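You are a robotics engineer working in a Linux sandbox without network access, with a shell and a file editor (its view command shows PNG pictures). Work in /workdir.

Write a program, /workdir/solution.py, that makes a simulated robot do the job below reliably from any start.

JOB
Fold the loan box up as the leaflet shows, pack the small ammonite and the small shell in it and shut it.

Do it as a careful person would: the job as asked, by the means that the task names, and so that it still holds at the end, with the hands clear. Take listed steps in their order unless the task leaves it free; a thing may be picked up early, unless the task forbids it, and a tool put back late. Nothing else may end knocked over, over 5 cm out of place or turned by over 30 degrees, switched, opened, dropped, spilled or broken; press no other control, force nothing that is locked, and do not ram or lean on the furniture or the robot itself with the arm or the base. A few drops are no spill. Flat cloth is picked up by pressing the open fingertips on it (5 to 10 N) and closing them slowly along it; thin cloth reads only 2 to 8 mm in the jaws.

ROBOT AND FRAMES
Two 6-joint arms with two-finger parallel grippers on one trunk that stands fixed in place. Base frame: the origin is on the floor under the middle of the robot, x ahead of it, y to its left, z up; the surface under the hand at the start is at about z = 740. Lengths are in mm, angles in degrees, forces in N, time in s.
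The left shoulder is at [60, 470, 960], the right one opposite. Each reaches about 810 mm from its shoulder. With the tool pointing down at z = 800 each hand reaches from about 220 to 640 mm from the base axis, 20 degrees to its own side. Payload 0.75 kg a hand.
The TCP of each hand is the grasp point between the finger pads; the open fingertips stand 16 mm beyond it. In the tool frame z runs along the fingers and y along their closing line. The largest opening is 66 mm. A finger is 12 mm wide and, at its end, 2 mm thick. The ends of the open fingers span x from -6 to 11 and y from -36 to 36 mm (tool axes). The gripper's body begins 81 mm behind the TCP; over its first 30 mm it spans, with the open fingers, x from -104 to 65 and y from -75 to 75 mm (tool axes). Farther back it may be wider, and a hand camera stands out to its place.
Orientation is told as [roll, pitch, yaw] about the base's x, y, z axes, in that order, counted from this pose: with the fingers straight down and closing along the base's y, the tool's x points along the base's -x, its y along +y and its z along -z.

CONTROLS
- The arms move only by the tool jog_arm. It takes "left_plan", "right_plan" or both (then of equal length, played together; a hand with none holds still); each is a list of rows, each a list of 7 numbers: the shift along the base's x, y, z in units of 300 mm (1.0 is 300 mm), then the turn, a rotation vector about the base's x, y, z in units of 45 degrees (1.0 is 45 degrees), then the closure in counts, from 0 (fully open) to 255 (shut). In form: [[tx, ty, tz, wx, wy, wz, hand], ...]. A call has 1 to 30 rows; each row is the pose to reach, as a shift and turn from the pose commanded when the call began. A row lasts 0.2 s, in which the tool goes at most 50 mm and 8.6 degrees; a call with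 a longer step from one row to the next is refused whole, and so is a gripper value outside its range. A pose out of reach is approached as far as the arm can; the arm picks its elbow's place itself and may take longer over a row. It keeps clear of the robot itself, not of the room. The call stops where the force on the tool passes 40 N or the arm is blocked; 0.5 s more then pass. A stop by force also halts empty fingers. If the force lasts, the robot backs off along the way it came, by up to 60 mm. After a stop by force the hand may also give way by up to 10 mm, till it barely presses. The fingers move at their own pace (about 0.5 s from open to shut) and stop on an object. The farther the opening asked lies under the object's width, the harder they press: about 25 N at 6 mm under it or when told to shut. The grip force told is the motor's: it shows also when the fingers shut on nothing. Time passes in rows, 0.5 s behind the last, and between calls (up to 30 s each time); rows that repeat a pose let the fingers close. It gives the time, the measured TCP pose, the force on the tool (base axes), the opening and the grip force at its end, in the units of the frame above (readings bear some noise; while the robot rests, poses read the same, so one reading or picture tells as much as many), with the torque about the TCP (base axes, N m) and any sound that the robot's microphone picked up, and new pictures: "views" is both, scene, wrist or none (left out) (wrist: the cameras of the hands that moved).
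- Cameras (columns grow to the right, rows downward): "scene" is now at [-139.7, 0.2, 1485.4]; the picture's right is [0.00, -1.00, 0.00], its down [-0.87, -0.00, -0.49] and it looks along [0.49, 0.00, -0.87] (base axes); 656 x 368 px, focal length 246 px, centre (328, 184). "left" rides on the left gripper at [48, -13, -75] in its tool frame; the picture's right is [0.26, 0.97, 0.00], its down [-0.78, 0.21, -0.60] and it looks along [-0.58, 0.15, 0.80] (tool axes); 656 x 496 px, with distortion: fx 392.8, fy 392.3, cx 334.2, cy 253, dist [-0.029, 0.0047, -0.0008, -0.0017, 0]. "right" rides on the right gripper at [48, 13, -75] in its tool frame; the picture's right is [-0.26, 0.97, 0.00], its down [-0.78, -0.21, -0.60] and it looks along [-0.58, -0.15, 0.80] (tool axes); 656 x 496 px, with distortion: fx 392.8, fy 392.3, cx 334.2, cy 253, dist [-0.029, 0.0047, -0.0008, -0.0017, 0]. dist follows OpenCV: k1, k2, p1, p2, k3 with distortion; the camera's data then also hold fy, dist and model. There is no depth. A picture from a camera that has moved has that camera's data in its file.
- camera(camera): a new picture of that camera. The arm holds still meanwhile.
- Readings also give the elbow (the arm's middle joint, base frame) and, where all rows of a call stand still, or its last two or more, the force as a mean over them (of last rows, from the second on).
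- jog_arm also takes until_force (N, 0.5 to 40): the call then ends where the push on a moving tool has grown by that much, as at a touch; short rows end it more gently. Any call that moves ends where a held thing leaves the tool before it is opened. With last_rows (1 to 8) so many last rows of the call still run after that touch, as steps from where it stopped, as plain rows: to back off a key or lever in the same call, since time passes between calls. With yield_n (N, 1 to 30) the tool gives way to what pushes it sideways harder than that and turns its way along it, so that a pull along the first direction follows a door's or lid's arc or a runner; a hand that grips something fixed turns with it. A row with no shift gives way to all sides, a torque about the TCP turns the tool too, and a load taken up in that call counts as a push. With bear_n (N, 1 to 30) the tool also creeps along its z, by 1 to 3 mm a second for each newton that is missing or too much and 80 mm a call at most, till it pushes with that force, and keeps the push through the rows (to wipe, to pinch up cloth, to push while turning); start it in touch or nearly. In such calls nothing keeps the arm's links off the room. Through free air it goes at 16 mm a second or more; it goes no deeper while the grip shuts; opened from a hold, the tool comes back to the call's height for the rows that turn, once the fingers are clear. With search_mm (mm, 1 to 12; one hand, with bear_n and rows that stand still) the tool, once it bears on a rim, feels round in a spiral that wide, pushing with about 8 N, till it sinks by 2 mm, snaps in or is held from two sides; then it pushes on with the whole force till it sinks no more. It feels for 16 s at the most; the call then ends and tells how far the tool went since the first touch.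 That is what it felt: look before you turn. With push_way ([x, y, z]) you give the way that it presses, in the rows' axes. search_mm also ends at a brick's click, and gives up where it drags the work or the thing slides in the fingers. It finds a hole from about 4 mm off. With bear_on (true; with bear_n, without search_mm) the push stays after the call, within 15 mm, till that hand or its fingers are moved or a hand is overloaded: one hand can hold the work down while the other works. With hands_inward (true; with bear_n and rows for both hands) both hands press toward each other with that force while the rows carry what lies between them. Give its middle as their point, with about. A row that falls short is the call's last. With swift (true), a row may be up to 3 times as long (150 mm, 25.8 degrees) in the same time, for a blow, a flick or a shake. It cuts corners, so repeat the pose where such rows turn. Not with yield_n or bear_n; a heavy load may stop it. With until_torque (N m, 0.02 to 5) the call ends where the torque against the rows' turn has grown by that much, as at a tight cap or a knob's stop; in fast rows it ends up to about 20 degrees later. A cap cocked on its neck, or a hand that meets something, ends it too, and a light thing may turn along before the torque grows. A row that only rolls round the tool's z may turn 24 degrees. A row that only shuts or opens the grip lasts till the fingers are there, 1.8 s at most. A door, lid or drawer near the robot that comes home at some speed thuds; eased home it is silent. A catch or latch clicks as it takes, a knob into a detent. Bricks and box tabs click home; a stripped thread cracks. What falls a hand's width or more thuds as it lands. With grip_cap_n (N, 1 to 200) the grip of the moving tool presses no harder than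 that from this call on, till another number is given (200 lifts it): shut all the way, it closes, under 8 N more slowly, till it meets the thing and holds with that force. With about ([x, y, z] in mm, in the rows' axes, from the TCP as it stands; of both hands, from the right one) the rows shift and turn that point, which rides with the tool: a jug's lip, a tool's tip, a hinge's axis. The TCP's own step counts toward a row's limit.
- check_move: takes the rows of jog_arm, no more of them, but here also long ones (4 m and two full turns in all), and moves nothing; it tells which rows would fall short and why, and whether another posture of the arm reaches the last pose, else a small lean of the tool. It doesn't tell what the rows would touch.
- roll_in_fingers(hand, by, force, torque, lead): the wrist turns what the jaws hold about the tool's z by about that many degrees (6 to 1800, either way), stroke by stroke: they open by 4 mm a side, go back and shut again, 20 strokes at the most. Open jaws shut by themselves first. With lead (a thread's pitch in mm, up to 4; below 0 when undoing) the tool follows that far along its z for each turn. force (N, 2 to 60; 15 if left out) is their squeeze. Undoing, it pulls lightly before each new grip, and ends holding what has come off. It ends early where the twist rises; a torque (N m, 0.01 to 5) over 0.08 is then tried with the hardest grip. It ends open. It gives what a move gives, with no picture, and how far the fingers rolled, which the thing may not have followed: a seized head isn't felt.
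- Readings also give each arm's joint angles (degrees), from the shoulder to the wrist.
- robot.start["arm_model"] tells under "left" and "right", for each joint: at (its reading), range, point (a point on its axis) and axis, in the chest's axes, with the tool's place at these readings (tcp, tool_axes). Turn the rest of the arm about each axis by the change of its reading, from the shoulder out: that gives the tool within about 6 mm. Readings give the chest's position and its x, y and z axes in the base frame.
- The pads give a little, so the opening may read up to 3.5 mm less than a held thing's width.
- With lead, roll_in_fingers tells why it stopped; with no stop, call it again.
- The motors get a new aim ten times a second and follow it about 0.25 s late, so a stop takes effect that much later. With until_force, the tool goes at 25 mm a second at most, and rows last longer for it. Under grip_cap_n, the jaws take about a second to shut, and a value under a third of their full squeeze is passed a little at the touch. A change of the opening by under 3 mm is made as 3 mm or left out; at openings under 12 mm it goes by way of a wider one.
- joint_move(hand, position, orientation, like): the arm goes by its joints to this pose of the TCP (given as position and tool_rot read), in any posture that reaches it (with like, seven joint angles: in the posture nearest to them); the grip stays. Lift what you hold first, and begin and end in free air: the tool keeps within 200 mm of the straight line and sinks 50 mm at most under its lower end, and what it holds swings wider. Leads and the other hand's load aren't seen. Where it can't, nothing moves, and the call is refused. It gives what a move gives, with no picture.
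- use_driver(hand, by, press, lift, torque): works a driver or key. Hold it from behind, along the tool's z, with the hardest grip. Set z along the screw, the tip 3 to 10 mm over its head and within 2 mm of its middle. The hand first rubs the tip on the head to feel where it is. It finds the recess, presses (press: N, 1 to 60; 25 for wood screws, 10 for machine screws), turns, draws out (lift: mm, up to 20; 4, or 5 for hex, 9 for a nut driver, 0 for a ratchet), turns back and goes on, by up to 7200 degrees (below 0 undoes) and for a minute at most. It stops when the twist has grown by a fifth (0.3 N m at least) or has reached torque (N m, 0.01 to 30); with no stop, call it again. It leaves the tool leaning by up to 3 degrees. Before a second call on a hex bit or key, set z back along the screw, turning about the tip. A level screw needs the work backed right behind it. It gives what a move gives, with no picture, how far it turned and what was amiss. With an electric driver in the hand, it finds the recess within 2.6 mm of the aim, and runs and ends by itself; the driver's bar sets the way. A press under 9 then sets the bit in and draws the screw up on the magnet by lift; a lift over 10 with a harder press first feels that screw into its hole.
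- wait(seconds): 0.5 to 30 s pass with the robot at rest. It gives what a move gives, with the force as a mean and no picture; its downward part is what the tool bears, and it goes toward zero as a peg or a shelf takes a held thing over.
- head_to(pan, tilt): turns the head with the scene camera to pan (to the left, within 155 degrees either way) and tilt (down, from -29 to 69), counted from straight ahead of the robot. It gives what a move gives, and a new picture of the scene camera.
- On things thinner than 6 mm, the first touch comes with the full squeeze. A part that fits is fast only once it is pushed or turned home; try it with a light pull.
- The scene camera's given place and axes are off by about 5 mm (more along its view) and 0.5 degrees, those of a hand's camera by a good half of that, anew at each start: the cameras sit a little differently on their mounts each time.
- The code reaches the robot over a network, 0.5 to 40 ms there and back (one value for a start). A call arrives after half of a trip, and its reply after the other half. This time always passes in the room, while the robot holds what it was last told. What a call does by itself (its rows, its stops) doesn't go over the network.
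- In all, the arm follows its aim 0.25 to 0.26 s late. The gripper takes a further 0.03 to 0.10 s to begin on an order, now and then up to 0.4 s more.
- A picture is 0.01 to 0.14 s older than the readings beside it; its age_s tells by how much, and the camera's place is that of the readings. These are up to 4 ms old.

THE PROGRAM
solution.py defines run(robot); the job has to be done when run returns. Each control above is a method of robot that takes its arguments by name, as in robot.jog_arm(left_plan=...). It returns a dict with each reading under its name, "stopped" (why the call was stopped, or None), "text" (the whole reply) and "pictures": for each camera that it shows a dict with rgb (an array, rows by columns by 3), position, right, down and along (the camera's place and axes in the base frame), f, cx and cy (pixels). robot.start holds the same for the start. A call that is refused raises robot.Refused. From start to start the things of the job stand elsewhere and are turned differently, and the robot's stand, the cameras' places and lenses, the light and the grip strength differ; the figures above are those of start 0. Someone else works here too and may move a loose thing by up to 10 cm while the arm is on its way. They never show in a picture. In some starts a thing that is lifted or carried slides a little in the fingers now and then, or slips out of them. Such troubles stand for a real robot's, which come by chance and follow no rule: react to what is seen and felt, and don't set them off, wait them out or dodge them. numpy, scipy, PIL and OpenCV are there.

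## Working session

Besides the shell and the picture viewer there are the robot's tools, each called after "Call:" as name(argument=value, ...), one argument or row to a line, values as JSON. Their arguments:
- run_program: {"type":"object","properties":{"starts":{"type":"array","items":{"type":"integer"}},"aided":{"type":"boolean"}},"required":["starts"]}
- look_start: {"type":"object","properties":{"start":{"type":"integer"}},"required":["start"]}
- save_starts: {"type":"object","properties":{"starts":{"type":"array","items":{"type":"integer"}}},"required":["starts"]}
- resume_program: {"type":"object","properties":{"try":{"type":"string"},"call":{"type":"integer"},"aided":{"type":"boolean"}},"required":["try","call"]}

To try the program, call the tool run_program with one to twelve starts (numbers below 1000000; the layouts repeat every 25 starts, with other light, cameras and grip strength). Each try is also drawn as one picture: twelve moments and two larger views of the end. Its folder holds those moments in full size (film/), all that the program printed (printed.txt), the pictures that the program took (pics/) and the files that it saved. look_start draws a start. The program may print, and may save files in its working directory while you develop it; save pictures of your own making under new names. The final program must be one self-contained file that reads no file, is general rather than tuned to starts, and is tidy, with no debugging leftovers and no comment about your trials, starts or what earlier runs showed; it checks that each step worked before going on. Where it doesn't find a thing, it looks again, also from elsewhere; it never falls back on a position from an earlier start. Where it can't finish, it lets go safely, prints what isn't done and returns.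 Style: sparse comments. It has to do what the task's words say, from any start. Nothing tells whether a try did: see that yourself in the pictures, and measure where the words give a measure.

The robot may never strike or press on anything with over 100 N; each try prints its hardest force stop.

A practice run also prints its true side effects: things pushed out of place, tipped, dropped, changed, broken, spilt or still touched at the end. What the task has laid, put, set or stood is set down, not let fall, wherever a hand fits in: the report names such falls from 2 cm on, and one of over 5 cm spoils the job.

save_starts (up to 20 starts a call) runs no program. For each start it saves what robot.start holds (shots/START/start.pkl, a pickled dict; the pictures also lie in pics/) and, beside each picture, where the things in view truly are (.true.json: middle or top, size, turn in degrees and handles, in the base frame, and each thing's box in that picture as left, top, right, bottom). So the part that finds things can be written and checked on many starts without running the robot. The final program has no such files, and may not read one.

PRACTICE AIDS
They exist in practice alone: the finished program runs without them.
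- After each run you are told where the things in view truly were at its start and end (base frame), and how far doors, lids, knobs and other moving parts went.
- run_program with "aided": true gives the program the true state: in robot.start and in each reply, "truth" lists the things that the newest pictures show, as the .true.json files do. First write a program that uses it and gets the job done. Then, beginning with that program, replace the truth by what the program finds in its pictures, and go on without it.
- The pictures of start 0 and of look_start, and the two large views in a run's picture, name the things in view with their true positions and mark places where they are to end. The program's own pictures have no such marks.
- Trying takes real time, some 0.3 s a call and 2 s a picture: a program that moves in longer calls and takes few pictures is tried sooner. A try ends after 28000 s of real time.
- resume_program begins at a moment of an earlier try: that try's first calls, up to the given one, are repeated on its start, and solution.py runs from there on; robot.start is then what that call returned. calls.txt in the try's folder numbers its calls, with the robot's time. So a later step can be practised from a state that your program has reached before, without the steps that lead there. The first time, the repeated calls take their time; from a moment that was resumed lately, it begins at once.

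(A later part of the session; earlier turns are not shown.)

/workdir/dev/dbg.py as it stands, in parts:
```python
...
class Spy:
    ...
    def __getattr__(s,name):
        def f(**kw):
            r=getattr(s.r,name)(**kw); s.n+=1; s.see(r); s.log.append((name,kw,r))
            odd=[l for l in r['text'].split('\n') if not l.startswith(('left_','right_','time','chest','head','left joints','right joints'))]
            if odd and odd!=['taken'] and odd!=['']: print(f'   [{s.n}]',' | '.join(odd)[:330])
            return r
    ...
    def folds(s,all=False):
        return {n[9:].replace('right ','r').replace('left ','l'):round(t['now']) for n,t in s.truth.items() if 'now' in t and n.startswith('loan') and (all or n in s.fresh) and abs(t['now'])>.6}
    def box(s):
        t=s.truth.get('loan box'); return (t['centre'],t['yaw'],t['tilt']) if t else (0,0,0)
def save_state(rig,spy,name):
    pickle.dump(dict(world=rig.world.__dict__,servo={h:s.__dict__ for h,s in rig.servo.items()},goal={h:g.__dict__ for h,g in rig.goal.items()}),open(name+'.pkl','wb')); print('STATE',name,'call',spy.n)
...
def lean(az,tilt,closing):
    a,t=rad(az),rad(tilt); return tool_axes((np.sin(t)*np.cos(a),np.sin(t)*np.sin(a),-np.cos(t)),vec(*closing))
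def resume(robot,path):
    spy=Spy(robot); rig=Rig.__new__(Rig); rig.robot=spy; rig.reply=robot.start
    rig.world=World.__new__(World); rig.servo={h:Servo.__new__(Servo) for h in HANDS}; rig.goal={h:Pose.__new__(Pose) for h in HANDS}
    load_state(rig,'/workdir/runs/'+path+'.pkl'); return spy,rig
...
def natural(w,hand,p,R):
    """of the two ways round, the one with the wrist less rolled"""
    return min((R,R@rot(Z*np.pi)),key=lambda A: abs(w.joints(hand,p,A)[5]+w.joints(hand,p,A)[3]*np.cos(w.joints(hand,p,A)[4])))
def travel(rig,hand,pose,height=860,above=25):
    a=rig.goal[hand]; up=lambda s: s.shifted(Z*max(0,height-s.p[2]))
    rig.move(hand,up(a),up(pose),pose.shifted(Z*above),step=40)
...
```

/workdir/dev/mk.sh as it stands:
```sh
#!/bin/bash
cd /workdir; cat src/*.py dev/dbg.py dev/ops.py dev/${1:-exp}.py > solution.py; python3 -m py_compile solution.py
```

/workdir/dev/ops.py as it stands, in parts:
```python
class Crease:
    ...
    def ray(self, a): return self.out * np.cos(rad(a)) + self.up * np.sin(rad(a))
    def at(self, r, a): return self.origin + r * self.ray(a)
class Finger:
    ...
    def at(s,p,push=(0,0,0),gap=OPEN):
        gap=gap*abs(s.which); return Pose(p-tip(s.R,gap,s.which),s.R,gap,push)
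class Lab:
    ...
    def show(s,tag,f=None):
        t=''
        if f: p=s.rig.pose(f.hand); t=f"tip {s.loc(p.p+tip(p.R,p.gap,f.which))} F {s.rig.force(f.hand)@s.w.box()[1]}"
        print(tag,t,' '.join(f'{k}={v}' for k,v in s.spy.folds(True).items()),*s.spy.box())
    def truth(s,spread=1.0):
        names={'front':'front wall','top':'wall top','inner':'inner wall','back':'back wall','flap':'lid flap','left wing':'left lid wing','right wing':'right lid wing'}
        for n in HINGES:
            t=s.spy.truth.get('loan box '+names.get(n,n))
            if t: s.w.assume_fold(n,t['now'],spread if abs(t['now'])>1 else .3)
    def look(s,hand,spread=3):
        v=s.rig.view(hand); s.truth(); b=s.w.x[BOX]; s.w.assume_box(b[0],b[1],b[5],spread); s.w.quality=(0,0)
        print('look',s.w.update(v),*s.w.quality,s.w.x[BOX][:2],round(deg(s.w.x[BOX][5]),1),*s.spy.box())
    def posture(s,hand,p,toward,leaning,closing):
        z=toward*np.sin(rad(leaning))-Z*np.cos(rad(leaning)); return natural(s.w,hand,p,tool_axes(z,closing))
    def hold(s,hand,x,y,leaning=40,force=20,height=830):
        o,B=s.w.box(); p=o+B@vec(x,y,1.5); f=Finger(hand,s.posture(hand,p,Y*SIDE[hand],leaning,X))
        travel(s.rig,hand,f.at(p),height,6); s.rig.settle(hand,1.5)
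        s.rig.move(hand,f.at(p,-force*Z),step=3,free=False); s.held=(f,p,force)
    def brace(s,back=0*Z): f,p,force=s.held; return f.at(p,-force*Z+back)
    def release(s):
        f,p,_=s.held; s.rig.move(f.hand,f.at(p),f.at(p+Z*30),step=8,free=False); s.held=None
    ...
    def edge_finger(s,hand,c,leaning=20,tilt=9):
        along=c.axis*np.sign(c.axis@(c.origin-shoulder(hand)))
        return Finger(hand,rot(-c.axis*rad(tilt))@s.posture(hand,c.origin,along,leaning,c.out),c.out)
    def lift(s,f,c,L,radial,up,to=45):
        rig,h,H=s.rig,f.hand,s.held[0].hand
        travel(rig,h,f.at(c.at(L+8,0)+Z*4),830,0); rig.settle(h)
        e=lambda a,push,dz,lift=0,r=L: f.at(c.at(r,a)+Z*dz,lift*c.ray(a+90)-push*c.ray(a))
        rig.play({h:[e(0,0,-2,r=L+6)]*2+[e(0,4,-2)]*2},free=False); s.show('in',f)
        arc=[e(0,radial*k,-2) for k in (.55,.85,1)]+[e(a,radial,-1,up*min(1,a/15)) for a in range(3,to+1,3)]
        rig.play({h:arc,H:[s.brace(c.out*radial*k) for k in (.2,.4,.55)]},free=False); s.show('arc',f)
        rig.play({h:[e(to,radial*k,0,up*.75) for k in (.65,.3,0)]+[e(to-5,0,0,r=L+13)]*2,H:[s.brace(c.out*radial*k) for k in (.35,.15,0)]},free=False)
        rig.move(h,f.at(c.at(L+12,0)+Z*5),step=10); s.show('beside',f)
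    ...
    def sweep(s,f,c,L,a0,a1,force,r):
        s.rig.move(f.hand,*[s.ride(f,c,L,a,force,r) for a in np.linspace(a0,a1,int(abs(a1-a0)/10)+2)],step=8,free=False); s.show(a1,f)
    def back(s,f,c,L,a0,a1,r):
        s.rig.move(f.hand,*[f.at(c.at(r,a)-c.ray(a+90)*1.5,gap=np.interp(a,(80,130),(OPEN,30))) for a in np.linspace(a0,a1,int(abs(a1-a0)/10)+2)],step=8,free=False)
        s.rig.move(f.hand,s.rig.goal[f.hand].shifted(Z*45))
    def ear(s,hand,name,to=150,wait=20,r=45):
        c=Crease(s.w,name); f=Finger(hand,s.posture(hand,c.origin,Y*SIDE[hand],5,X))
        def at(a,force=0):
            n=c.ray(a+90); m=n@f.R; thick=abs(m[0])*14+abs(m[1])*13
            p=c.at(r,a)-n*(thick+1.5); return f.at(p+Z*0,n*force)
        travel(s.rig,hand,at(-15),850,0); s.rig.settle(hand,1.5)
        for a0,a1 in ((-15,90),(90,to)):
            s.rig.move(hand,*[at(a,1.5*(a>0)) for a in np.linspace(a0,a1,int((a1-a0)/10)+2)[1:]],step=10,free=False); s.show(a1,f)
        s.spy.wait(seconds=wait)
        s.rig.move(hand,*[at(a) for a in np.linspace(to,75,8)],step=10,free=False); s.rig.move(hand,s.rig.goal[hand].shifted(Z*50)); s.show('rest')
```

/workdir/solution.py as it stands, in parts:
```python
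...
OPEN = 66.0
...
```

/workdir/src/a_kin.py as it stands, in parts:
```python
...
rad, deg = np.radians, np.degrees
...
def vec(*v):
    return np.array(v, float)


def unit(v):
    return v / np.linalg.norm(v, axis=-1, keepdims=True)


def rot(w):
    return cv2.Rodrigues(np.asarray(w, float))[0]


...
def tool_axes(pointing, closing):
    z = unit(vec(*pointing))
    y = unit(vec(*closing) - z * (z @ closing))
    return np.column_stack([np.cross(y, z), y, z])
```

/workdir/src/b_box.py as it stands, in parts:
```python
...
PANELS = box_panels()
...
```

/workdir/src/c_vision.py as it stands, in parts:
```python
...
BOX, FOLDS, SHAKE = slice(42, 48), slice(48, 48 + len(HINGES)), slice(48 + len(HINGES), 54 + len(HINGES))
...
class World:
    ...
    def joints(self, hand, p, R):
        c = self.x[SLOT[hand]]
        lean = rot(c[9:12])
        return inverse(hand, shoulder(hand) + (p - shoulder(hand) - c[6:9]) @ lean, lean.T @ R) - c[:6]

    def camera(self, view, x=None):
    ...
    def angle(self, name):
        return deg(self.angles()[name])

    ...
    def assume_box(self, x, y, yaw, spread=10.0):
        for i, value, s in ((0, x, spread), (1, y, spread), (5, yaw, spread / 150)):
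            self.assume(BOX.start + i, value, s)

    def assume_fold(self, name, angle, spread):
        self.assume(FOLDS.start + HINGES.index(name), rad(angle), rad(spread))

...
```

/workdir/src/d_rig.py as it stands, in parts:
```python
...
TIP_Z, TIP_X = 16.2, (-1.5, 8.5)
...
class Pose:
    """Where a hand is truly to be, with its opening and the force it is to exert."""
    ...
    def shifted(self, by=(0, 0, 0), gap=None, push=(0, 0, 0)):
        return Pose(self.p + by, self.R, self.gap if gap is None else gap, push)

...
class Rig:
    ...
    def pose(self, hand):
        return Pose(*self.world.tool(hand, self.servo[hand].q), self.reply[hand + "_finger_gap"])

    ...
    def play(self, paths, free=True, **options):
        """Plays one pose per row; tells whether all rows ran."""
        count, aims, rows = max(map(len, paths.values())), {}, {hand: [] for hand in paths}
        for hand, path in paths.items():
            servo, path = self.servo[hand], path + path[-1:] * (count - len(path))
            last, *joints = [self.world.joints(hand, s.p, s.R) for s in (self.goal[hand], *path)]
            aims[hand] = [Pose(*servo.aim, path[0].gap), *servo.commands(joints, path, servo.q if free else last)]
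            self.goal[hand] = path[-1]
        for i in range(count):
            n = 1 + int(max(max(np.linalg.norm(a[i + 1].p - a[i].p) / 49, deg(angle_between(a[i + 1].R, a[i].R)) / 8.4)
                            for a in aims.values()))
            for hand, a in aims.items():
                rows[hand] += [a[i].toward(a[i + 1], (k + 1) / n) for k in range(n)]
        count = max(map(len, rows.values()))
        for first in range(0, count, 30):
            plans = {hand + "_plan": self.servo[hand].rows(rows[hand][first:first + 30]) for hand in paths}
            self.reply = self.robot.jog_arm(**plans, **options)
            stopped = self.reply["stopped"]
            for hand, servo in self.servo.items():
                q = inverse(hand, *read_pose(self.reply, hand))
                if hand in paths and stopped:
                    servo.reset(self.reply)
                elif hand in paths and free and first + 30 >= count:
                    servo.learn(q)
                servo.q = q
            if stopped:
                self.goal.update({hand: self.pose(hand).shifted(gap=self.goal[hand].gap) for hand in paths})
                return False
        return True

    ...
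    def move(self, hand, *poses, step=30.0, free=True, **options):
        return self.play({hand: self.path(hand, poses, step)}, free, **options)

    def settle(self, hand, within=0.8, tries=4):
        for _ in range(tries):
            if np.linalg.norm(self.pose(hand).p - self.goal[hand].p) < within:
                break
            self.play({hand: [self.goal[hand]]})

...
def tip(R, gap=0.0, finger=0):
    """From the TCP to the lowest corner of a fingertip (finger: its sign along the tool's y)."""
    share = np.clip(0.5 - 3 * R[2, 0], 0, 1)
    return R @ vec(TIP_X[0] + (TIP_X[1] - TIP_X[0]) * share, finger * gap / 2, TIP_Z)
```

Call:
resume_program(
  try="020_start1",
  call=68,
  aided=true,
)

```text
start 1: the program ran to its end; ended at 300 s after 56 calls; force stops 1, the hardest at 65 N; side effects: none; picture: runs/021_start1/film.png
truly, at the start (base frame, mm): loan box middle [360.0, -92.0, 741.0], turned -170.0 degrees; small ammonite middle [420.0, 243.0, 751.0], turned -99.0 degrees; loan box inside top [360.0, -94.0, 743.0], turned -170.0 degrees; small shell middle [359.0, 117.0, 751.0], turned 174.0 degrees; loan box right side middle [255.0, -110.0, 741.0], turned to -0.0 degrees (shut 90.0, open 0.0); loan box back wall middle [376.0, -184.0, 741.0], turned to -0.0 degrees (shut 90.0, open 0.0); loan box front wall middle [343.0, 1.0, 741.0], turned to -0.0 degrees (shut 90.0, open 0.0); loan box right back ear middle [271.0, -202.0, 741.0], turned to 0.0 degrees (shut 90.0, open 0.0); loan box wall top middle [339.0, 28.0, 741.0], turned to -0.0 degrees (shut 90.0, open 0.0); loan box right front ear middle [239.0, -17.0, 741.0], turned to -0.0 degrees (shut 90.0, open 0.0); loan box left side middle [464.0, -73.0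, 741.0], turned to -0.0 degrees (shut 90.0, open 0.0); loan box inner wall middle [334.0, 55.0, 741.0], turned to 0.0 degrees (shut 90.0, open 0.0); loan box left back ear middle [480.0, -165.0, 741.0], turned to 0.0 degrees (shut 90.0, open 0.0); loan box left front ear middle [448.0, 20.0, 741.0], turned to -0.0 degrees (shut 90.0, open 0.0); loan box lid middle [391.0, -271.0, 741.0], turned to 0.0 degrees (shut 90.0, open 0.0); loan box right lid wing middle [298.0, -291.0, 741.0], turned to 0.0 degrees (shut 90.0, open 0.0)
truly, at the end (base frame, mm): loan box middle [379.0, -64.0, 742.0], turned -174.0 degrees; small ammonite middle [430.0, 320.0, 751.0], turned -99.0 degrees; loan box inside top [379.0, -66.0, 743.0], turned -174.0 degrees; small shell middle [332.0, 300.0, 751.0], turned 176.0 degrees; loan box back wall middle [388.0, -158.0, 741.0], turned to -0.0 degrees (shut 90.0, open 0.0); loan box left back ear middle [474.0, -148.0, 765.0], turned to 1.3 degrees (shut 90.0, open 0.0); loan box lid middle [397.0, -246.0, 741.0], turned to 0.0 degrees (shut 90.0, open 0.0); loan box left front ear middle [456.0, 39.0, 765.0], turned to -0.9 degrees (shut 90.0, open 0.0); loan box right back ear middle [282.0, -168.0, 742.0], turned to -0.0 degrees (shut 90.0, open 0.0); loan box wall top middle [366.0, 57.0, 742.0], turned to 0.1 degrees (shut 90.0, open 0.0); loan box inner wall middle [364.0, 84.0, 743.0], turned to -0.0 degrees (shut 90.0, open 0.0); loan box front wall middle [369.0, 29.0, 742.0], turned to 0.8 degrees (shut 90.0, open 0.0); loan box right lid wing middle [302.0, -258.0, 742.0], turned to 0.1 degrees (shut 90.0, open 0.0); loan box left side middle [466.0, -56.0, 765.0], turned to 76.1 degrees (shut 90.0, open 0.0); loan box right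 side middle [273.0, -75.0, 742.0], turned to 1.0 degrees (shut 90.0, open 0.0); loan box left lid wing middle [492.0, -239.0, 742.0], turned to 0.1 degrees (shut 90.0, open 0.0)
truly, parts that move: loan box right side turns from 90 (shut) to 0 (open) degrees: -0 at the start, -0 to 1.3 on the way, 1 at the end; loan box back wall turns from 90 (shut) to 0 (open) degrees: -0 at the start, -5.2 to -0 on the way, -0 at the end; loan box front wall turns from 90 (shut) to 0 (open) degrees: -0 at the start, -0 to 1.4 on the way, 0.8 at the end; loan box right back ear turns from 90 (shut) to 0 (open) degrees: 0 at the start, 0 to 0 on the way, -0 at the end; loan box wall top turns from 90 (shut) to 0 (open) degrees: -0 at the start, -0 to 0.1 on the way, 0.1 at the end; loan box right front ear turns from 90 (shut) to 0 (open) degrees: -0 at the start, -0 to 1.3 on the way, 1.3 at the end; loan box left side turns from 90 (shut) to 0 (open) degrees: -0 at the start, -0 to 127.9 on the way, 76.1 at the end; loan box inner wall turns from 90 (shut) to 0 (open) degrees: 0 at the start, 0 to 0 on the way, -0 at the end
  -2.7   34.8] F [-12.6  -3.2   3. ] lside=47 [376.0, -63.0, 741.0] -174.0 0
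beside tip [-145.6   -1.4    7.7] F [5.3 2.  1.1] lside=19 [376.0, -63.0, 741.0] -174.0 0
138 tip [-60.6  -1.1  29.5] F [-5.6 -1.8  1. ] lside=128 [376.0, -64.0, 741.0] -174.0 0
held tip [-60.6  -1.1  29.5] F [-5.6 -1.8  1. ] lside=128 [376.0, -64.0, 741.0] -174.0 0
rest  lside=76 [376.0, -64.0, 741.0] -174.0 0
look True 261 342 [378.5 -66.9] 185.5 [376.0, -64.0, 741.0] -174.0 0
in tip [130.1  -3.2  -0.5] F [6.4 3.  7.8] lside=76 [376.0, -64.0, 741.0] -174.0 0
arc tip [94.3  9.2 33.5] F [ 0.1 -0.5 -1.4] rside=1 lside=76 [377.0, -64.0, 741.0] -174.0 0
beside tip [141.5   0.8   2.6] F [-1.3 -0.2  1.6] rside=1 lside=76 [377.0, -64.0, 741.0] -174.0 0
138 tip [53.7  2.  23.5] F [1.1 1.1 1. ] rside=1 lside=76 [377.0, -64.0, 741.0] -174.0 0
held tip [53.7  2.  23.5] F [1.1 1.1 1. ] rside=1 lside=76 [378.0, -64.0, 741.0] -174.0 0
rest  rside=1 lside=76 [378.0, -64.0, 741.0] -174.0 0
look True 268 353 [379.6 -67.4] 185.5 [378.0, -64.0, 741.0] -174.0 0
STATE a call 37
90 tip [-61.1  98.2  39.4] F [-3.9  5.3  1.9] back wall=-5 lid=4 lback ear=16 rside=1 lside=112 front wall=1 rfront ear=1 [378.0, -65.0, 743.0] -174.0 1
150 tip [-53.4  38.5  39.9] F [4.3 3.1 3.8] lback ear=1 rside=1 lside=128 front wall=1 rfront ear=1 lfront ear=-1 [377.0, -64.0, 741.0] -174.0 0
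rest  lback ear=1 rside=1 lside=76 front wall=1 rfront ear=1 lfront ear=-1 [378.0, -64.0, 741.0] -174.0 0
   [47] stops so far: 1, the hardest at 65 N | stopped in row 8 (right hand): the force on the tool passed its limit at 65 N (the readings are from after the stop); the commanded pose is now the measured one
   [48] stops so far: 1, the hardest at 65 N
90 tip [104.7  78.9  49.7] F [1.4 0.9 1.4] lback ear=1 rside=1 lside=76 front wall=1 rfront ear=1 lfront ear=-1 [379.0, -64.0, 742.0] -174.0 0
   [49] stops so far: 1, the hardest at 65 N
150 tip [104.3  27.3  34.8] F [0.6 2.5 1.5] lback ear=1 rside=1 lside=76 front wall=1 rfront ear=1 lfront ear=-1 [379.0, -64.0, 742.0] -174.0 0
   [50] stops so far: 1, the hardest at 65 N
   [51] stops so far: 1, the hardest at 65 N
   [52] stops so far: 1, the hardest at 65 N
rest  lback ear=1 rside=1 lside=76 front wall=1 rfront ear=1 lfront ear=-1 [379.0, -64.0, 742.0] -174.0 0
   [53] stops so far: 1, the hardest at 65 N
look True 258 358 [380.2 -67.4] 185.5 [379.0, -64.0, 742.0] -174.0 0
   [55] stops so far: 1, the hardest at 65 N
   [56] stops so far: 1, the hardest at 65 N
STATE b call 56
```

```bash
cd /workdir && head -6 runs/021_start1/printed.txt; sed -n 66,95p runs/021_start1/calls.txt | cut -c1-130; ls runs/021_start1/film
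```

```text
dragged   [376.0, -63.0, 742.0] -174.0 0
look True 365 362 [378.5 -66.6] 185.7 [376.0, -63.0, 742.0] -174.0 0
in tip [-130.    -3.4   -1. ] F [-7.8 -4.2 -2.9]  [376.0, -63.0, 741.0] -174.0 0
arc tip [-114.8   -2.7   34.8] F [-12.6  -3.2   3. ] lside=47 [376.0, -63.0, 741.0] -174.0 0
beside tip [-145.6   -1.4    7.7] F [5.3 2.  1.1] lside=19 [376.0, -63.0, 741.0] -174.0 0
138 tip [-60.6  -1.1  29.5] F [-5.6 -1.8  1. ] lside=128 [376.0, -64.0, 741.0] -174.0 0
66 103.6 s camera
67 104.7 s jog_arm
68 104.7 s camera
69 109.2 s jog_arm
70 111.9 s jog_arm
71 117.6 s jog_arm
72 119.6 s jog_arm
73 119.6 s camera
74 121.5 s jog_arm
75 122.4 s jog_arm
76 124.5 s jog_arm
77 125.3 s jog_arm
78 126.0 s jog_arm
79 126.9 s jog_arm
80 127.7 s jog_arm
81 129.0 s jog_arm
82 133.1 s jog_arm
83 134.7 s jog_arm
84 136.0 s jog_arm
85 140.7 s jog_arm
86 171.2 s wait
87 173.8 s jog_arm
88 174.7 s jog_arm
89 176.4 s jog_arm
90 176.5 s camera
91 178.7 s jog_arm
92 179.7 s jog_arm
93 180.4 s jog_arm
94 181.1 s jog_arm
95 181.8 s jog_arm
00_0s.png
01_17s.png
02_32s.png
03_54s.png
04_72s.png
05_84s.png
06_102s.png
07_118s.png
08_141s.png
09_190s.png
10_238s.png
11_300s.png
```

```bash
cd /workdir && python3 - <<'EOF'
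s=open('dev/ops.py').read()
s=s.replace("    def release(s):","""    def holding(s,hand,force=20):
        g=s.rig.goal[hand]; s.held=(Finger(hand,g.R),g.p+tip(g.R),force)
    def release(s):""")
open('dev/ops.py','w').write(s)
EOF
cat > dev/exp.py <<'EOF'
def run(robot):
    spy,rig=resume(robot,'021_start1/a'); w=rig.world; L=Lab(spy,rig); L.holding('left')
    c=Crease(w,'right side'); f=L.edge_finger('right',c); h='right'; Ln=49.4
    travel(rig,h,f.at(c.at(Ln+8,0)+Z*6),830,0); rig.settle(h); L.show('over',f)
    print(deg(rig.servo[h].q),f.R[:,2])
    spy.camera(camera='scene'); spy.camera(camera='right')
    e=lambda a,push,dz,lift=0,r=Ln: f.at(c.at(r,a)+Z*dz,lift*c.ray(a+90)-push*c.ray(a))
    for dz in (2,0,-2,-4,-7): rig.play({h:[e(0,0,dz,r=Ln+8)]},free=False); L.show(dz,f)
    spy.camera(camera='right')
    rig.play({h:[e(0,0,-3,r=Ln+4),e(0,4,-3)]},free=False); L.show('in',f)
    rig.play({h:[e(0,9,-3),e(0,14,-3)],'left':[L.brace(c.out*4),L.brace(c.out*8)]},free=False); L.show('push',f)
    spy.camera(camera='right')
    for a in (3,6,9,15): rig.play({h:[e(a,14,-1,4*a/15)]},free=False); L.show(a,f)
    spy.camera(camera='right')
EOF
dev/mk.sh && python3 dev/fake.py 2>&1 | tail -3
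```

```text
6 tip [  96.3 -110.3  203.9] F [ 0.2  0.2 -0.2]  [360.0, -92.0, 741.0] -170.0 0
9 tip [  95.8 -110.1  206.6] F [ 0.2  0.2 -0.2]  [360.0, -92.0, 741.0] -170.0 0
15 tip [  94.1 -109.5  212. ] F [ 0.2  0.2 -0.2]  [360.0, -92.0, 741.0] -170.0 0
```

Call:
resume_program(
  try="021_start1",
  call=105,
  aided=true,
)

```text
start 1: the program ran to its end; ended at 244 s after 21 calls; force stops 0; side effects: loan box is still touched; loan box right side is still touched; picture: runs/022_start1/film.png
truly, at the start (base frame, mm): loan box middle [360.0, -92.0, 741.0], turned -170.0 degrees; small ammonite middle [420.0, 243.0, 751.0], turned -99.0 degrees; loan box inside top [360.0, -94.0, 743.0], turned -170.0 degrees; small shell middle [359.0, 117.0, 751.0], turned 174.0 degrees; loan box right side middle [255.0, -110.0, 741.0], turned to -0.0 degrees (shut 90.0, open 0.0); loan box back wall middle [376.0, -184.0, 741.0], turned to -0.0 degrees (shut 90.0, open 0.0); loan box front wall middle [343.0, 1.0, 741.0], turned to -0.0 degrees (shut 90.0, open 0.0); loan box right back ear middle [271.0, -202.0, 741.0], turned to 0.0 degrees (shut 90.0, open 0.0); loan box wall top middle [339.0, 28.0, 741.0], turned to -0.0 degrees (shut 90.0, open 0.0); loan box right front ear middle [239.0, -17.0, 741.0], turned to -0.0 degrees (shut 90.0, open 0.0); loan box left side middle [464.0, -73.0, 741.0], turned to -0.0 degrees (shut 90.0, open 0.0); loan box inner wall middle [334.0, 55.0, 741.0], turned to 0.0 degrees (shut 90.0, open 0.0); loan box left back ear middle [480.0, -165.0, 741.0], turned to 0.0 degrees (shut 90.0, open 0.0); loan box left front ear middle [448.0, 20.0, 741.0], turned to -0.0 degrees (shut 90.0, open 0.0); loan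 box lid middle [391.0, -271.0, 741.0], turned to 0.0 degrees (shut 90.0, open 0.0); loan box right lid wing middle [298.0, -291.0, 741.0], turned to 0.0 degrees (shut 90.0, open 0.0)
truly, at the end (base frame, mm): loan box middle [378.0, -64.0, 741.0], turned -174.0 degrees; small ammonite middle [430.0, 320.0, 751.0], turned -99.0 degrees; loan box inside top [378.0, -66.0, 743.0], turned -174.0 degrees; small shell middle [332.0, 300.0, 751.0], turned 176.0 degrees; loan box right side middle [273.0, -75.0, 749.0], turned to 16.7 degrees (shut 90.0, open 0.0); loan box front wall middle [368.0, 29.0, 742.0], turned to 0.1 degrees (shut 90.0, open 0.0); loan box left side middle [465.0, -55.0, 765.0], turned to 75.8 degrees (shut 90.0, open 0.0); loan box right front ear middle [264.0, 19.0, 749.0], turned to 0.0 degrees (shut 90.0, open 0.0); loan box wall top middle [365.0, 57.0, 742.0], turned to 0.1 degrees (shut 90.0, open 0.0); loan box right back ear middle [283.0, -168.0, 749.0], turned to 0.0 degrees (shut 90.0, open 0.0); loan box left front ear middle [455.0, 39.0, 765.0], turned to 0.0 degrees (shut 90.0, open 0.0); loan box back wall middle [387.0, -158.0, 742.0], turned to 0.0 degrees (shut 90.0, open 0.0); loan box inner wall middle [363.0, 84.0, 742.0], turned to -0.0 degrees (shut 90.0, open 0.0); loan box left back ear middle [474.0, -148.0, 765.0], turned to 0.0 degrees (shut 90.0, open 0.0); loan box right lid wing middle [302.0, -258.0, 742.0], turned to 0.1 degrees (shut 90.0, open 0.0); loan box lid middle [396.0, -246.0, 742.0], turned to -0.0 degrees (shut 90.0, open 0.0)
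truly, parts that move: loan box right side turns from 90 (shut) to 0 (open) degrees: -0 at the start, -0 to 16.7 on the way, 16.7 at the end; loan box back wall turns from 90 (shut) to 0 (open) degrees: -0 at the start, -0 to -0 on the way, 0 at the end; loan box front wall turns from 90 (shut) to 0 (open) degrees: -0 at the start, -0 to 0.1 on the way, 0.1 at the end; loan box right back ear turns from 90 (shut) to 0 (open) degrees: 0 at the start, 0 to 0 on the way, 0 at the end; loan box wall top turns from 90 (shut) to 0 (open) degrees: -0 at the start, -0 to 0.1 on the way, 0.1 at the end; loan box right front ear turns from 90 (shut) to 0 (open) degrees: -0 at the start, -0 to -0 on the way, 0 at the end; loan box left side turns from 90 (shut) to 0 (open) degrees: -0 at the start, -0 to 127.9 on the way, 75.8 at the end; loan box inner wall turns from 90 (shut) to 0 (open) degrees: 0 at the start, 0 to 0 on the way, -0 at the end
over tip [138.6   0.7   6.7] F [-0.7 -1.4 -1.4] lside=76 rside=1 [378.0, -64.0, 741.0] -174.0 0
[ 58.6  28.4 114.7  19.2  17.8 -53.8] [ 0.1  0.4 -0.9]
2 tip [138.9   1.2   0.5] F [-0.2  0.1  1.2] lside=76 rside=1 [378.0, -64.0, 741.0] -174.0 0
0 tip [138.6   0.8  -0.4] F [0.2 1.6 4. ] lside=76 rside=1 [378.0, -64.0, 741.0] -174.0 0
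-2 tip [138.6   0.7  -0.5] F [ 2.8  4.7 15.6] lside=76 rside=1 [378.0, -64.0, 741.0] -174.0 0
-4 tip [138.5   0.7  -0.5] F [ 3.2  6.  15.9] lside=76 rside=1 [378.0, -64.0, 741.0] -174.0 0
-7 tip [138.4   0.7  -0.5] F [ 4.9  8.8 20.4] lside=76 rside=1 [378.0, -64.0, 741.0] -174.0 0
in tip [130.2  -3.1  -0.4] F [7.8 6.7 8.9] lside=76 [378.0, -64.0, 741.0] -174.0 0
push tip [129.6  -3.4  -0.5] F [14.6  4.9  6.6] lside=76 [378.0, -64.0, 741.0] -174.0 0
3 tip [129.6  -3.5   3.7] F [13.7 -1.1 -1.6] lside=76 rside=5 [378.0, -64.0, 741.0] -174.0 0
6 tip [129.4  -3.2   6.7] F [12.1  0.7 -3. ] lside=76 rside=8 [378.0, -64.0, 741.0] -174.0 0
9 tip [129.1  -3.2   8.6] F [11.2  1.3 -2.9] lside=76 rside=10 [378.0, -64.0, 741.0] -174.0 0
15 tip [128.2  -3.3  13.6] F [ 9.4  1.3 -3.8] lside=76 rside=17 [378.0, -64.0, 741.0] -174.0 0
```

```bash
cd /workdir && python3 - <<'EOF'
s=open('dev/ops.py').read()
s=s.replace("rig.play({h:[e(0,0,-2,r=L+6)]*2+[e(0,4,-2)]*2}","rig.play({h:[e(0,0,-3,r=L+6)]*2+[e(0,4,-3)]*2}").replace("arc=[e(0,radial*k,-2)","arc=[e(0,radial*k,-3)")
s=s[:s.index("    def ear(s")]+'''    def ear(s,hand,name,flip,to=150,wait=20,r=36):
        side=PANELS[name].parent; was=s.w.angle(side); s.w.assume_fold(side,85,0); c=Crease(s.w,name); s.w.assume_fold(side,was,1)
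        down=-c.axis*np.sign(c.axis[2]); R=tool_axes(down,c.up)
        if (R[:,0]@c.out>0)==flip: R=R@rot(Z*np.pi)
        def at(a,gap=0): A=rot(c.axis*rad(a))@R; return Pose(c.at(r,a)-A@vec(3.5,0,TIP_Z),A,gap)
        print('q6',[round(deg(s.w.joints(hand,at(a).p,at(a).R)[5])) for a in (0,to)])
        f=Finger(hand,R)
        travel(s.rig,hand,at(0,40),850,35); s.rig.settle(hand,1.5); s.rig.move(hand,at(0,40),step=10)
        s.rig.play({hand:[at(0)]*6},free=False,grip_cap_n=16); print('gap',s.rig.reply[hand+'_finger_gap'],end=' '); s.show('grip',f)
        for a0,a1 in ((0,90),(90,to)):
            s.rig.play({hand:[at(a) for a in np.linspace(a0,a1,int((a1-a0)/7)+2)[1:]]},free=False); print('gap',s.rig.reply[hand+'_finger_gap'],end=' '); s.show(a1,f)
        s.spy.wait(seconds=wait)
        s.rig.play({hand:[at(a) for a in np.linspace(to,88,10)]+[at(88,30)]*3},free=False,grip_cap_n=200); s.rig.move(hand,s.rig.goal[hand].shifted(Z*50)); s.show('rest')
    def need(s,name,least):
        if s.spy.truth['loan box '+name]['now']<least: raise SystemExit
'''
open('dev/ops.py','w').write(s)
s=open('dev/dbg.py').read()
s=s.replace("'right joints'))]","'right joints','stops so far'))]")
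open('dev/dbg.py','w').write(s)
EOF
cat > dev/exp.py <<'EOF'
def run(robot):
    try: go(robot)
    except SystemExit: print('FAILED')
def go(robot):
    spy,rig=resume(robot,'021_start1/a'); w=rig.world; L=Lab(spy,rig); L.holding('left',24)
    view=Pose((370,-170,860),natural(w,'right',vec(370,-170,860),lean(85,0,X)))
    c=Crease(w,'right side'); f=L.edge_finger('right',c)
    L.lift(f,c,49.4,18,4); L.need('right side',10); L.sweep(f,c,49.4,19,145,4.5,36); spy.wait(seconds=30); L.show('held',f); L.back(f,c,49.4,145,55,36); L.show('rest')
    rig.move('right',rig.goal['right'].shifted(Z*20),view); L.release(); L.hold('left',0,-150,force=12); L.look('right')
    save_state(rig,spy,'a')
    L.ear('right','left back ear',False); L.need('left back ear',50); L.ear('right','right back ear',True,wait=10)
    rig.move('right',view); L.look('right'); L.release(); rig.move('left',rig.goal['left'].shifted(vec(0,60,100)))
    save_state(rig,spy,'b')
EOF
dev/mk.sh && python3 dev/fake.py 2>&1 | tail -3
```

```text
arc tip [ 86.3 -99.6 220.2] F [ 0.2  0.2 -0.2]  [360.0, -92.0, 741.0] -170.0 0
beside tip [ 147.6 -109.   175.7] F [ 0.2  0.2 -0.2]  [360.0, -92.0, 741.0] -170.0 0
FAILED
```

Call:
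resume_program(
  try="021_start1",
  call=105,
  aided=true,
)

```text
start 1: the program ran to its end; ended at 365 s after 45 calls; force stops 0; side effects: none; picture: runs/023_start1/film.png
truly, at the start (base frame, mm): loan box middle [360.0, -92.0, 741.0], turned -170.0 degrees; small ammonite middle [420.0, 243.0, 751.0], turned -99.0 degrees; loan box inside top [360.0, -94.0, 743.0], turned -170.0 degrees; small shell middle [359.0, 117.0, 751.0], turned 174.0 degrees; loan box right side middle [255.0, -110.0, 741.0], turned to -0.0 degrees (shut 90.0, open 0.0); loan box back wall middle [376.0, -184.0, 741.0], turned to -0.0 degrees (shut 90.0, open 0.0); loan box front wall middle [343.0, 1.0, 741.0], turned to -0.0 degrees (shut 90.0, open 0.0); loan box right back ear middle [271.0, -202.0, 741.0], turned to 0.0 degrees (shut 90.0, open 0.0); loan box wall top middle [339.0, 28.0, 741.0], turned to -0.0 degrees (shut 90.0, open 0.0); loan box right front ear middle [239.0, -17.0, 741.0], turned to -0.0 degrees (shut 90.0, open 0.0); loan box left side middle [464.0, -73.0, 741.0], turned to -0.0 degrees (shut 90.0, open 0.0); loan box inner wall middle [334.0, 55.0, 741.0], turned to 0.0 degrees (shut 90.0, open 0.0); loan box left back ear middle [480.0, -165.0, 741.0], turned to 0.0 degrees (shut 90.0, open 0.0); loan box left front ear middle [448.0, 20.0, 741.0], turned to -0.0 degrees (shut 90.0, open 0.0); loan box lid middle [391.0, -271.0, 741.0], turned to 0.0 degrees (shut 90.0, open 0.0); loan box right lid wing middle [298.0, -291.0, 741.0], turned to 0.0 degrees (shut 90.0, open 0.0)
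truly, at the end (base frame, mm): loan box middle [379.0, -67.0, 742.0], turned -174.0 degrees; small ammonite middle [430.0, 320.0, 751.0], turned -99.0 degrees; loan box inside top [379.0, -68.0, 743.0], turned -174.0 degrees; small shell middle [332.0, 300.0, 751.0], turned 176.0 degrees; loan box right back ear middle [329.0, -138.0, 769.0], turned to 88.4 degrees (shut 90.0, open 0.0); loan box back wall middle [388.0, -160.0, 742.0], turned to -0.4 degrees (shut 90.0, open 0.0); loan box left back ear middle [446.0, -127.0, 772.0], turned to 88.5 degrees (shut 90.0, open 0.0); loan box lid middle [397.0, -248.0, 741.0], turned to 0.3 degrees (shut 90.0, open 0.0); loan box right side middle [295.0, -75.0, 766.0], turned to 84.5 degrees (shut 90.0, open 0.0); loan box inner wall middle [364.0, 82.0, 741.0], turned to 0.1 degrees (shut 90.0, open 0.0); loan box right lid wing middle [302.0, -260.0, 742.0], turned to 0.1 degrees (shut 90.0, open 0.0); loan box left side middle [466.0, -58.0, 766.0], turned to 76.0 degrees (shut 90.0, open 0.0); loan box wall top middle [367.0, 54.0, 742.0], turned to -0.0 degrees (shut 90.0, open 0.0); loan box left lid wing middle [492.0, -242.0, 742.0], turned to 0.1 degrees (shut 90.0, open 0.0); loan box left front ear middle [457.0, 36.0, 765.0], turned to 0.0 degrees (shut 90.0, open 0.0); loan box front wall middle [370.0, 27.0, 742.0], turned to 0.1 degrees (shut 90.0, open 0.0)
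truly, parts that move: loan box right side turns from 90 (shut) to 0 (open) degrees: -0 at the start, -0 to 141.6 on the way, 84.5 at the end; loan box back wall turns from 90 (shut) to 0 (open) degrees: -0 at the start, -0.7 to -0 on the way, -0.4 at the end; loan box front wall turns from 90 (shut) to 0 (open) degrees: -0 at the start, -1.8 to 0.4 on the way, 0.1 at the end; loan box right back ear turns from 90 (shut) to 0 (open) degrees: 0 at the start, -14.7 to 148.4 on the way, 88.4 at the end; loan box wall top turns from 90 (shut) to 0 (open) degrees: -0 at the start, -0.1 to 0.8 on the way, -0 at the end; loan box right front ear turns from 90 (shut) to 0 (open) degrees: -0 at the start, -14.7 to -0 on the way, -0.5 at the end; loan box left side turns from 90 (shut) to 0 (open) degrees: -0 at the start, -0 to 85.3 on the way, 76 at the end; loan box inner wall turns from 90 (shut) to 0 (open) degrees: 0 at the start, 0 to 1.4 on the way, 0.1 at the end
in tip [129.8  -1.7  -0.4] F [5.3 3.9 4.9] lside=76 rside=1 [378.0, -64.0, 741.0] -174.0 0
arc tip [101.    5.5  33.9] F [ 4.3 -2.4 -1.7] lside=76 rside=65 [378.0, -64.0, 741.0] -174.0 0
beside tip [142.6  -0.2   5.7] F [-0.2  0.4  0.4] lside=76 rside=30 [378.0, -64.0, 741.0] -174.0 0
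145 tip [52.4 -0.1 25.9] F [ 6.7  6.4 11.5] lside=76 rside=140 rfront ear=-8 rback ear=-8 [378.0, -64.0, 741.0] -174.0 0
held tip [52.4 -0.1 25.9] F [ 6.7  6.4 11.5] lside=76 rside=142 rfront ear=-15 rback ear=-15 [378.0, -64.0, 741.0] -174.0 0
rest  lside=76 rside=84 [378.0, -64.0, 741.0] -174.0 0
look True 232 395 [380.3 -67.7] 185.4 [378.0, -65.0, 742.0] -174.0 0
STATE a call 21
q6 [-61, 95]
gap 2.2 grip tip [-83.  103.7  22.7] F [3.1 1.  0.3] lside=85 rside=84 [378.0, -65.0, 742.0] -174.0 0
gap 2.2 90 tip [-50.4  66.9  28.7] F [ 3.7  3.2 -0.1] lside=84 rside=84 back wall=-1 lback ear=90 [379.0, -66.0, 743.0] -174.0 1
gap 2.2 150 tip [-66.3  36.8  28.1] F [4.1 4.  1.2] front wall=-2 lside=83 wall top=1 rside=84 back wall=-1 inner wall=1 lback ear=148 [379.0, -66.0, 744.0] -174.0 0
rest  lside=76 rside=84 lback ear=88 [379.0, -66.0, 742.0] -174.0 0
q6 [140, -6]
gap 1.9 grip tip [ 84.7 101.9  23.5] F [-2.9  0.5  0.6] lside=76 rside=84 lback ear=88 [378.0, -66.0, 742.0] -174.0 0
gap 2.2 90 tip [51.4 66.9 27.9] F [3.1 4.2 0.9] lside=76 rside=85 lback ear=88 rback ear=90 [378.0, -66.0, 743.0] -174.0 1
gap 2.2 150 tip [65.9 38.7 25.5] F [0.8 1.7 2.2] lside=76 rside=85 back wall=-1 lback ear=88 rback ear=148 [378.0, -66.0, 742.0] -174.0 0
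rest  lside=76 rside=84 lback ear=88 rback ear=88 [379.0, -66.0, 742.0] -174.0 0
look True 223 385 [380.2 -69. ] 185.3 [379.0, -66.0, 742.0] -174.0 0
STATE b call 45
```

```bash
cd /workdir && cat >> dev/ops.py <<'EOF'
    def roll_pose(s,hand,c,beta,force=0,squeeze=0,rho=32):
        way=lambda b: c.ray(90+b)
        p=c.at(49.1,90)+6.7*way(beta/2)+rho*way(beta)-1.5*way(beta+90)
        tilt=np.interp(beta,(90,150),(25,0)); R=rot(-c.axis*rad(tilt))@s.posture(hand,c.origin,X,0,c.out)
        f=Finger(hand,R,-c.out); u=-(p-c.origin)@c.out
        gap=min(OPEN,(u+1.5)/np.cos(rad(tilt)))-squeeze if beta>=90 else np.interp(beta,(30,90),(60,43))
        return f,f.at(p,way(beta+90)*force,gap)
EOF
cat > dev/exp.py <<'EOF'
def run(robot):
    try: go(robot)
    except SystemExit: print('FAILED')
def go(robot):
    spy,rig=resume(robot,'023_start1/b'); w=rig.world; L=Lab(spy,rig); h='left'
    view=Pose((370,70,870),natural(w,'left',vec(370,70,870),lean(-85,0,X)))
    L.hold('right',0,150,force=12,height=860); rig.move(h,view); L.look(h)
    L.ear(h,'left front ear',False,wait=5); L.need('left front ear',50); L.ear(h,'right front ear',True,wait=2)
    L.release(); L.hold('right',0,40,45,22,height=850); rig.move(h,view); L.look(h)
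    save_state(rig,spy,'a')
    c=Crease(w,'front'); f=L.edge_finger(h,c,0)
    L.lift(f,c,103.2,7,2,54); L.need('front wall',10)
    L.sweep(f,c,103.2,22,90,2,88); spy.wait(seconds=5); L.show('held',f)
    rig.move(h,*[f.at(c.at(88,a)-c.ray(a+90)*1.5) for a in (80,70,60,50,40)],f.at(c.at(120,40)),step=10,free=False); L.show('rest')
    rig.move(h,rig.goal[h].shifted(Z*50),view.shifted(vec(0,40,30))); L.look(h)
    save_state(rig,spy,'b')
    f,p0=L.roll_pose(h,c,0)
    ride=lambda a,force: f.at(c.at(103.2,a)-Z*15+c.out*3.5,c.ray(a+90)*force,60)
    travel(rig,h,ride(40,0),870,0)
    rig.move(h,*[ride(a,2*(a>50)) for a in range(50,91,10)],step=10,free=False); L.show('up',f)
    b0=0
    for b in (30,60,90,120,150,180):
        ps=[L.roll_pose(h,c,x,5 if x<=90 else 3) for x in np.linspace(b0,b,6)[1:]]; b0=b
        rig.play({h:[p for _,p in ps]},free=False); print('gap',rig.reply['left_finger_gap'],end=' '); L.show(b,ps[-1][0])
        if b in (90,150): spy.camera(camera='left')
    rig.play({h:[rig.goal[h].shifted(gap=0)]*5},free=False,grip_cap_n=20); print('gap',rig.reply['left_finger_gap'],end=' '); L.show('squeeze',f)
    save_state(rig,spy,'c')
    rig.play({h:[rig.goal[h].shifted(gap=30)]*4},free=False,grip_cap_n=200); L.show('open',f)
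    rig.move(h,rig.goal[h].shifted(Z*60),view); L.look(h); L.show('end')
    save_state(rig,spy,'d')
EOF
dev/mk.sh && sed -i 's/raise SystemExit/raise SystemExit/' solution.py && python3 - <<'EOF'
s=open('/workdir/dev/ops.py').read()
s=s.replace("if s.spy.truth['loan box '+name]['now']<least:","if type(s.spy.r).__name__!='Fake' and s.spy.truth['loan box '+name]['now']<least:")
open('/workdir/dev/ops.py','w').write(s)
EOF
dev/mk.sh && python3 dev/fake.py 2>&1 | tail -3
```

```text
look False 0 0 [380.2 -69. ] 185.3 [360.0, -92.0, 741.0] -170.0 0
end   [360.0, -92.0, 741.0] -170.0 0
STATE d call 69
```

Call:
resume_program(
  try="023_start1",
  call=150,
  aided=true,
)

```text
start 1: the program ran to its end; ended at 445 s after 41 calls; force stops 0; side effects: loan box is still touched; picture: runs/024_start1/film.png
truly, at the start (base frame, mm): loan box middle [360.0, -92.0, 741.0], turned -170.0 degrees; small ammonite middle [420.0, 243.0, 751.0], turned -99.0 degrees; loan box inside top [360.0, -94.0, 743.0], turned -170.0 degrees; small shell middle [359.0, 117.0, 751.0], turned 174.0 degrees; loan box right side middle [255.0, -110.0, 741.0], turned to -0.0 degrees (shut 90.0, open 0.0); loan box back wall middle [376.0, -184.0, 741.0], turned to -0.0 degrees (shut 90.0, open 0.0); loan box front wall middle [343.0, 1.0, 741.0], turned to -0.0 degrees (shut 90.0, open 0.0); loan box right back ear middle [271.0, -202.0, 741.0], turned to 0.0 degrees (shut 90.0, open 0.0); loan box wall top middle [339.0, 28.0, 741.0], turned to -0.0 degrees (shut 90.0, open 0.0); loan box right front ear middle [239.0, -17.0, 741.0], turned to -0.0 degrees (shut 90.0, open 0.0); loan box left side middle [464.0, -73.0, 741.0], turned to -0.0 degrees (shut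 90.0, open 0.0); loan box inner wall middle [334.0, 55.0, 741.0], turned to 0.0 degrees (shut 90.0, open 0.0); loan box left back ear middle [480.0, -165.0, 741.0], turned to 0.0 degrees (shut 90.0, open 0.0); loan box left front ear middle [448.0, 20.0, 741.0], turned to -0.0 degrees (shut 90.0, open 0.0); loan box lid middle [391.0, -271.0, 741.0], turned to 0.0 degrees (shut 90.0, open 0.0); loan box right lid wing middle [298.0, -291.0, 741.0], turned to 0.0 degrees (shut 90.0, open 0.0)
truly, at the end (base frame, mm): loan box middle [386.0, -66.0, 741.0], turned -175.0 degrees; small ammonite middle [430.0, 320.0, 751.0], turned -99.0 degrees; loan box inside top [386.0, -68.0, 743.0], turned -175.0 degrees; small shell middle [332.0, 300.0, 751.0], turned 176.0 degrees; loan box inner wall middle [374.0, 82.0, 741.0], turned to 0.0 degrees (shut 90.0, open 0.0); loan box wall top middle [376.0, 55.0, 742.0], turned to -0.0 degrees (shut 90.0, open 0.0); loan box back wall middle [394.0, -160.0, 742.0], turned to 0.0 degrees (shut 90.0, open 0.0); loan box right back ear middle [334.0, -137.0, 769.0], turned to 88.3 degrees (shut 90.0, open 0.0); loan box front wall middle [378.0, 27.0, 742.0], turned to 0.0 degrees (shut 90.0, open 0.0); loan box left back ear middle [452.0, -128.0, 772.0], turned to 88.4 degrees (shut 90.0, open 0.0); loan box right side middle [301.0, -73.0, 766.0], turned to 82.3 degrees (shut 90.0, open 0.0); loan box left front ear middle [444.0, 23.0, 771.0], turned to 51.4 degrees (shut 90.0, open 0.0); loan box right front ear middle [312.0, 17.0, 768.0], turned to 37.7 degrees (shut 90.0, open 0.0); loan box left side middle [473.0, -59.0, 765.0], turned to 76.2 degrees (shut 90.0, open 0.0); loan box lid middle [401.0, -248.0, 742.0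], turned to -0.0 degrees (shut 90.0, open 0.0); loan box right lid wing middle [306.0, -259.0, 742.0], turned to 0.1 degrees (shut 90.0, open 0.0)
truly, parts that move: loan box right side turns from 90 (shut) to 0 (open) degrees: -0 at the start, -0 to 141.6 on the way, 82.3 at the end; loan box back wall turns from 90 (shut) to 0 (open) degrees: -0 at the start, -7 to 0.5 on the way, 0 at the end; loan box front wall turns from 90 (shut) to 0 (open) degrees: -0 at the start, -1.8 to 1.8 on the way, 0 at the end; loan box right back ear turns from 90 (shut) to 0 (open) degrees: 0 at the start, -14.7 to 148.4 on the way, 88.3 at the end; loan box wall top turns from 90 (shut) to 0 (open) degrees: -0 at the start, -0.1 to 0.8 on the way, -0 at the end; loan box right front ear turns from 90 (shut) to 0 (open) degrees: -0 at the start, -14.7 to 77 on the way, 37.7 at the end; loan box left side turns from 90 (shut) to 0 (open) degrees: -0 at the start, -0 to 85.3 on the way, 76.2 at the end; loan box inner wall turns from 90 (shut) to 0 (open) degrees: 0 at the start, 0 to 1.4 on the way, 0 at the end
look True 322 460 [381.2 -69.4] 185.3 [379.0, -67.0, 742.0] -174.0 0
q6 [-39, 116]
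gap 2.2 grip tip [ -82.3 -102.7   20.5] F [-1.4 -0.7  0.5] rback ear=88 lback ear=88 rside=84 lside=84 [379.0, -67.0, 743.0] -174.0 1
gap 2.2 90 tip [-46.8 -66.5  27.1] F [ 2.6 -2.9 -0.8] rback ear=88 back wall=-1 lback ear=88 lid=3 rside=84 lside=84 lfront ear=88 [378.0, -66.0, 746.0] -174.0 2
   [10] left hand out of reach, approached as far as the arm can: row 1 (row 1: joint 2 at its end (1 is at the shoulder); short by 3.0 mm and 3.0 degrees)
gap 2.2 150 tip [-45.4 -65.3  27.6] F [ 3.  -3.5 -1.4] rback ear=88 back wall=-1 lback ear=88 lid=3 rside=84 lside=84 lfront ear=90 [377.0, -66.0, 746.0] -174.0 2
rest  rback ear=88 lback ear=88 rside=84 lside=76 lfront ear=52 [385.0, -68.0, 742.0] -176.0 0
q6 [163, 12]
gap 0.0 grip tip [ 81.2 -94.4  45.5] F [ 0.7 -4.3 22.3] rback ear=88 back wall=-7 lback ear=88 lid=5 rside=87 lside=76 lfront ear=52 front wall=2 rfront ear=4 [385.0, -68.0, 744.0] -176.0 2
gap 0.0 90 tip [ 43.5 -69.3  46. ] F [  5.2 -13.6  20.3] rback ear=88 lback ear=88 rside=92 lside=76 lfront ear=52 rfront ear=77 [385.0, -68.0, 741.0] -176.0 0
gap 0.0 150 tip [ 64.  -34.6  26.8] F [ 2.  -5.3  2.1] rback ear=88 lback ear=88 rside=82 lside=76 lfront ear=52 rfront ear=38 [385.0, -68.0, 742.0] -176.0 0
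rest  rback ear=88 lback ear=88 rside=82 lside=76 lfront ear=52 rfront ear=38 [385.0, -68.0, 742.0] -176.0 0
look True 182 266 [386.4 -70.1] 184.3 [385.0, -67.0, 741.0] -176.0 0
STATE a call 32
in tip [ -28.  -161.3    1.8] F [ 1.  -4.   3.6] rback ear=88 lback ear=88 rside=82 lside=76 lfront ear=51 rfront ear=38 [386.0, -67.0, 741.0] -175.0 0
arc tip [ -17.9 -115.6   79.6] F [ 3.  -3.6  0.4] rback ear=88 lback ear=88 rside=82 lside=76 lfront ear=51 rfront ear=38 [386.0, -67.0, 741.0] -175.0 0
beside tip [ -27.4 -176.4    6.7] F [ 0.1 -0.3  0.7] rback ear=88 lback ear=88 rside=82 lside=76 lfront ear=51 rfront ear=38 [386.0, -66.0, 741.0] -175.0 0
FAILED
```

```bash
cd /workdir && python3 - <<'EOF'
s=open('src/d_rig.py').read()
s=s.replace('''stopped = self.reply["stopped"]''','''stopped = self.reply["stopped"] or "out of reach" in self.reply["text"]''')
open('src/d_rig.py','w').write(s)
s=open('dev/ops.py').read()
s=s.replace("    def release(s):","""    def shift(s,x,y):
        f,p,force=s.held; o,B=s.w.box(); d=vec(x,y,o[2])-o
        s.rig.move(f.hand,f.at(p,-10*Z),f.at(p+d*.1,-10*Z+unit(d)*2.6),f.at(p+d,-10*Z+unit(d)*2.6),f.at(p+d,-force*Z),step=6,free=False)
        g=s.rig.pose(f.hand); q=g.p+tip(g.R); s.held=(f,vec(q[0],q[1],p[2]),force); s.rig.move(f.hand,s.brace(),free=False)
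        s.w.assume_box(*(o+q-p)[:2],s.w.x[BOX][5],5); s.show('shifted',f)
    def release(s):""")
open('dev/ops.py','w').write(s)
s=open('dev/exp.py').read()
s=s.replace("L.hold('right',0,150,force=12,height=860);","L.hold('right',0,100,force=12,height=860); L.shift(345,5);").replace("(370,70,870)","(345,130,870)")
open('dev/exp.py','w').write(s)
s=open('dev/ops.py').read()
s=s.replace("' '.join(f'{k}={v}' for k,v in s.spy.folds(True).items())","s.news()")
s=s.replace("    def truth(s","""    def news(s):
        now=s.spy.folds(True); old=getattr(s,'old',{}); s.old=now
        return ' '.join(f'{k}={now.get(k,0)}' for k in {**old,**now} if now.get(k,0)!=old.get(k,0))
    def truth(s""")
open('dev/ops.py','w').write(s)
EOF
dev/mk.sh && python3 dev/fake.py 2>&1 | tail -1
```

```text
STATE d call 71
```

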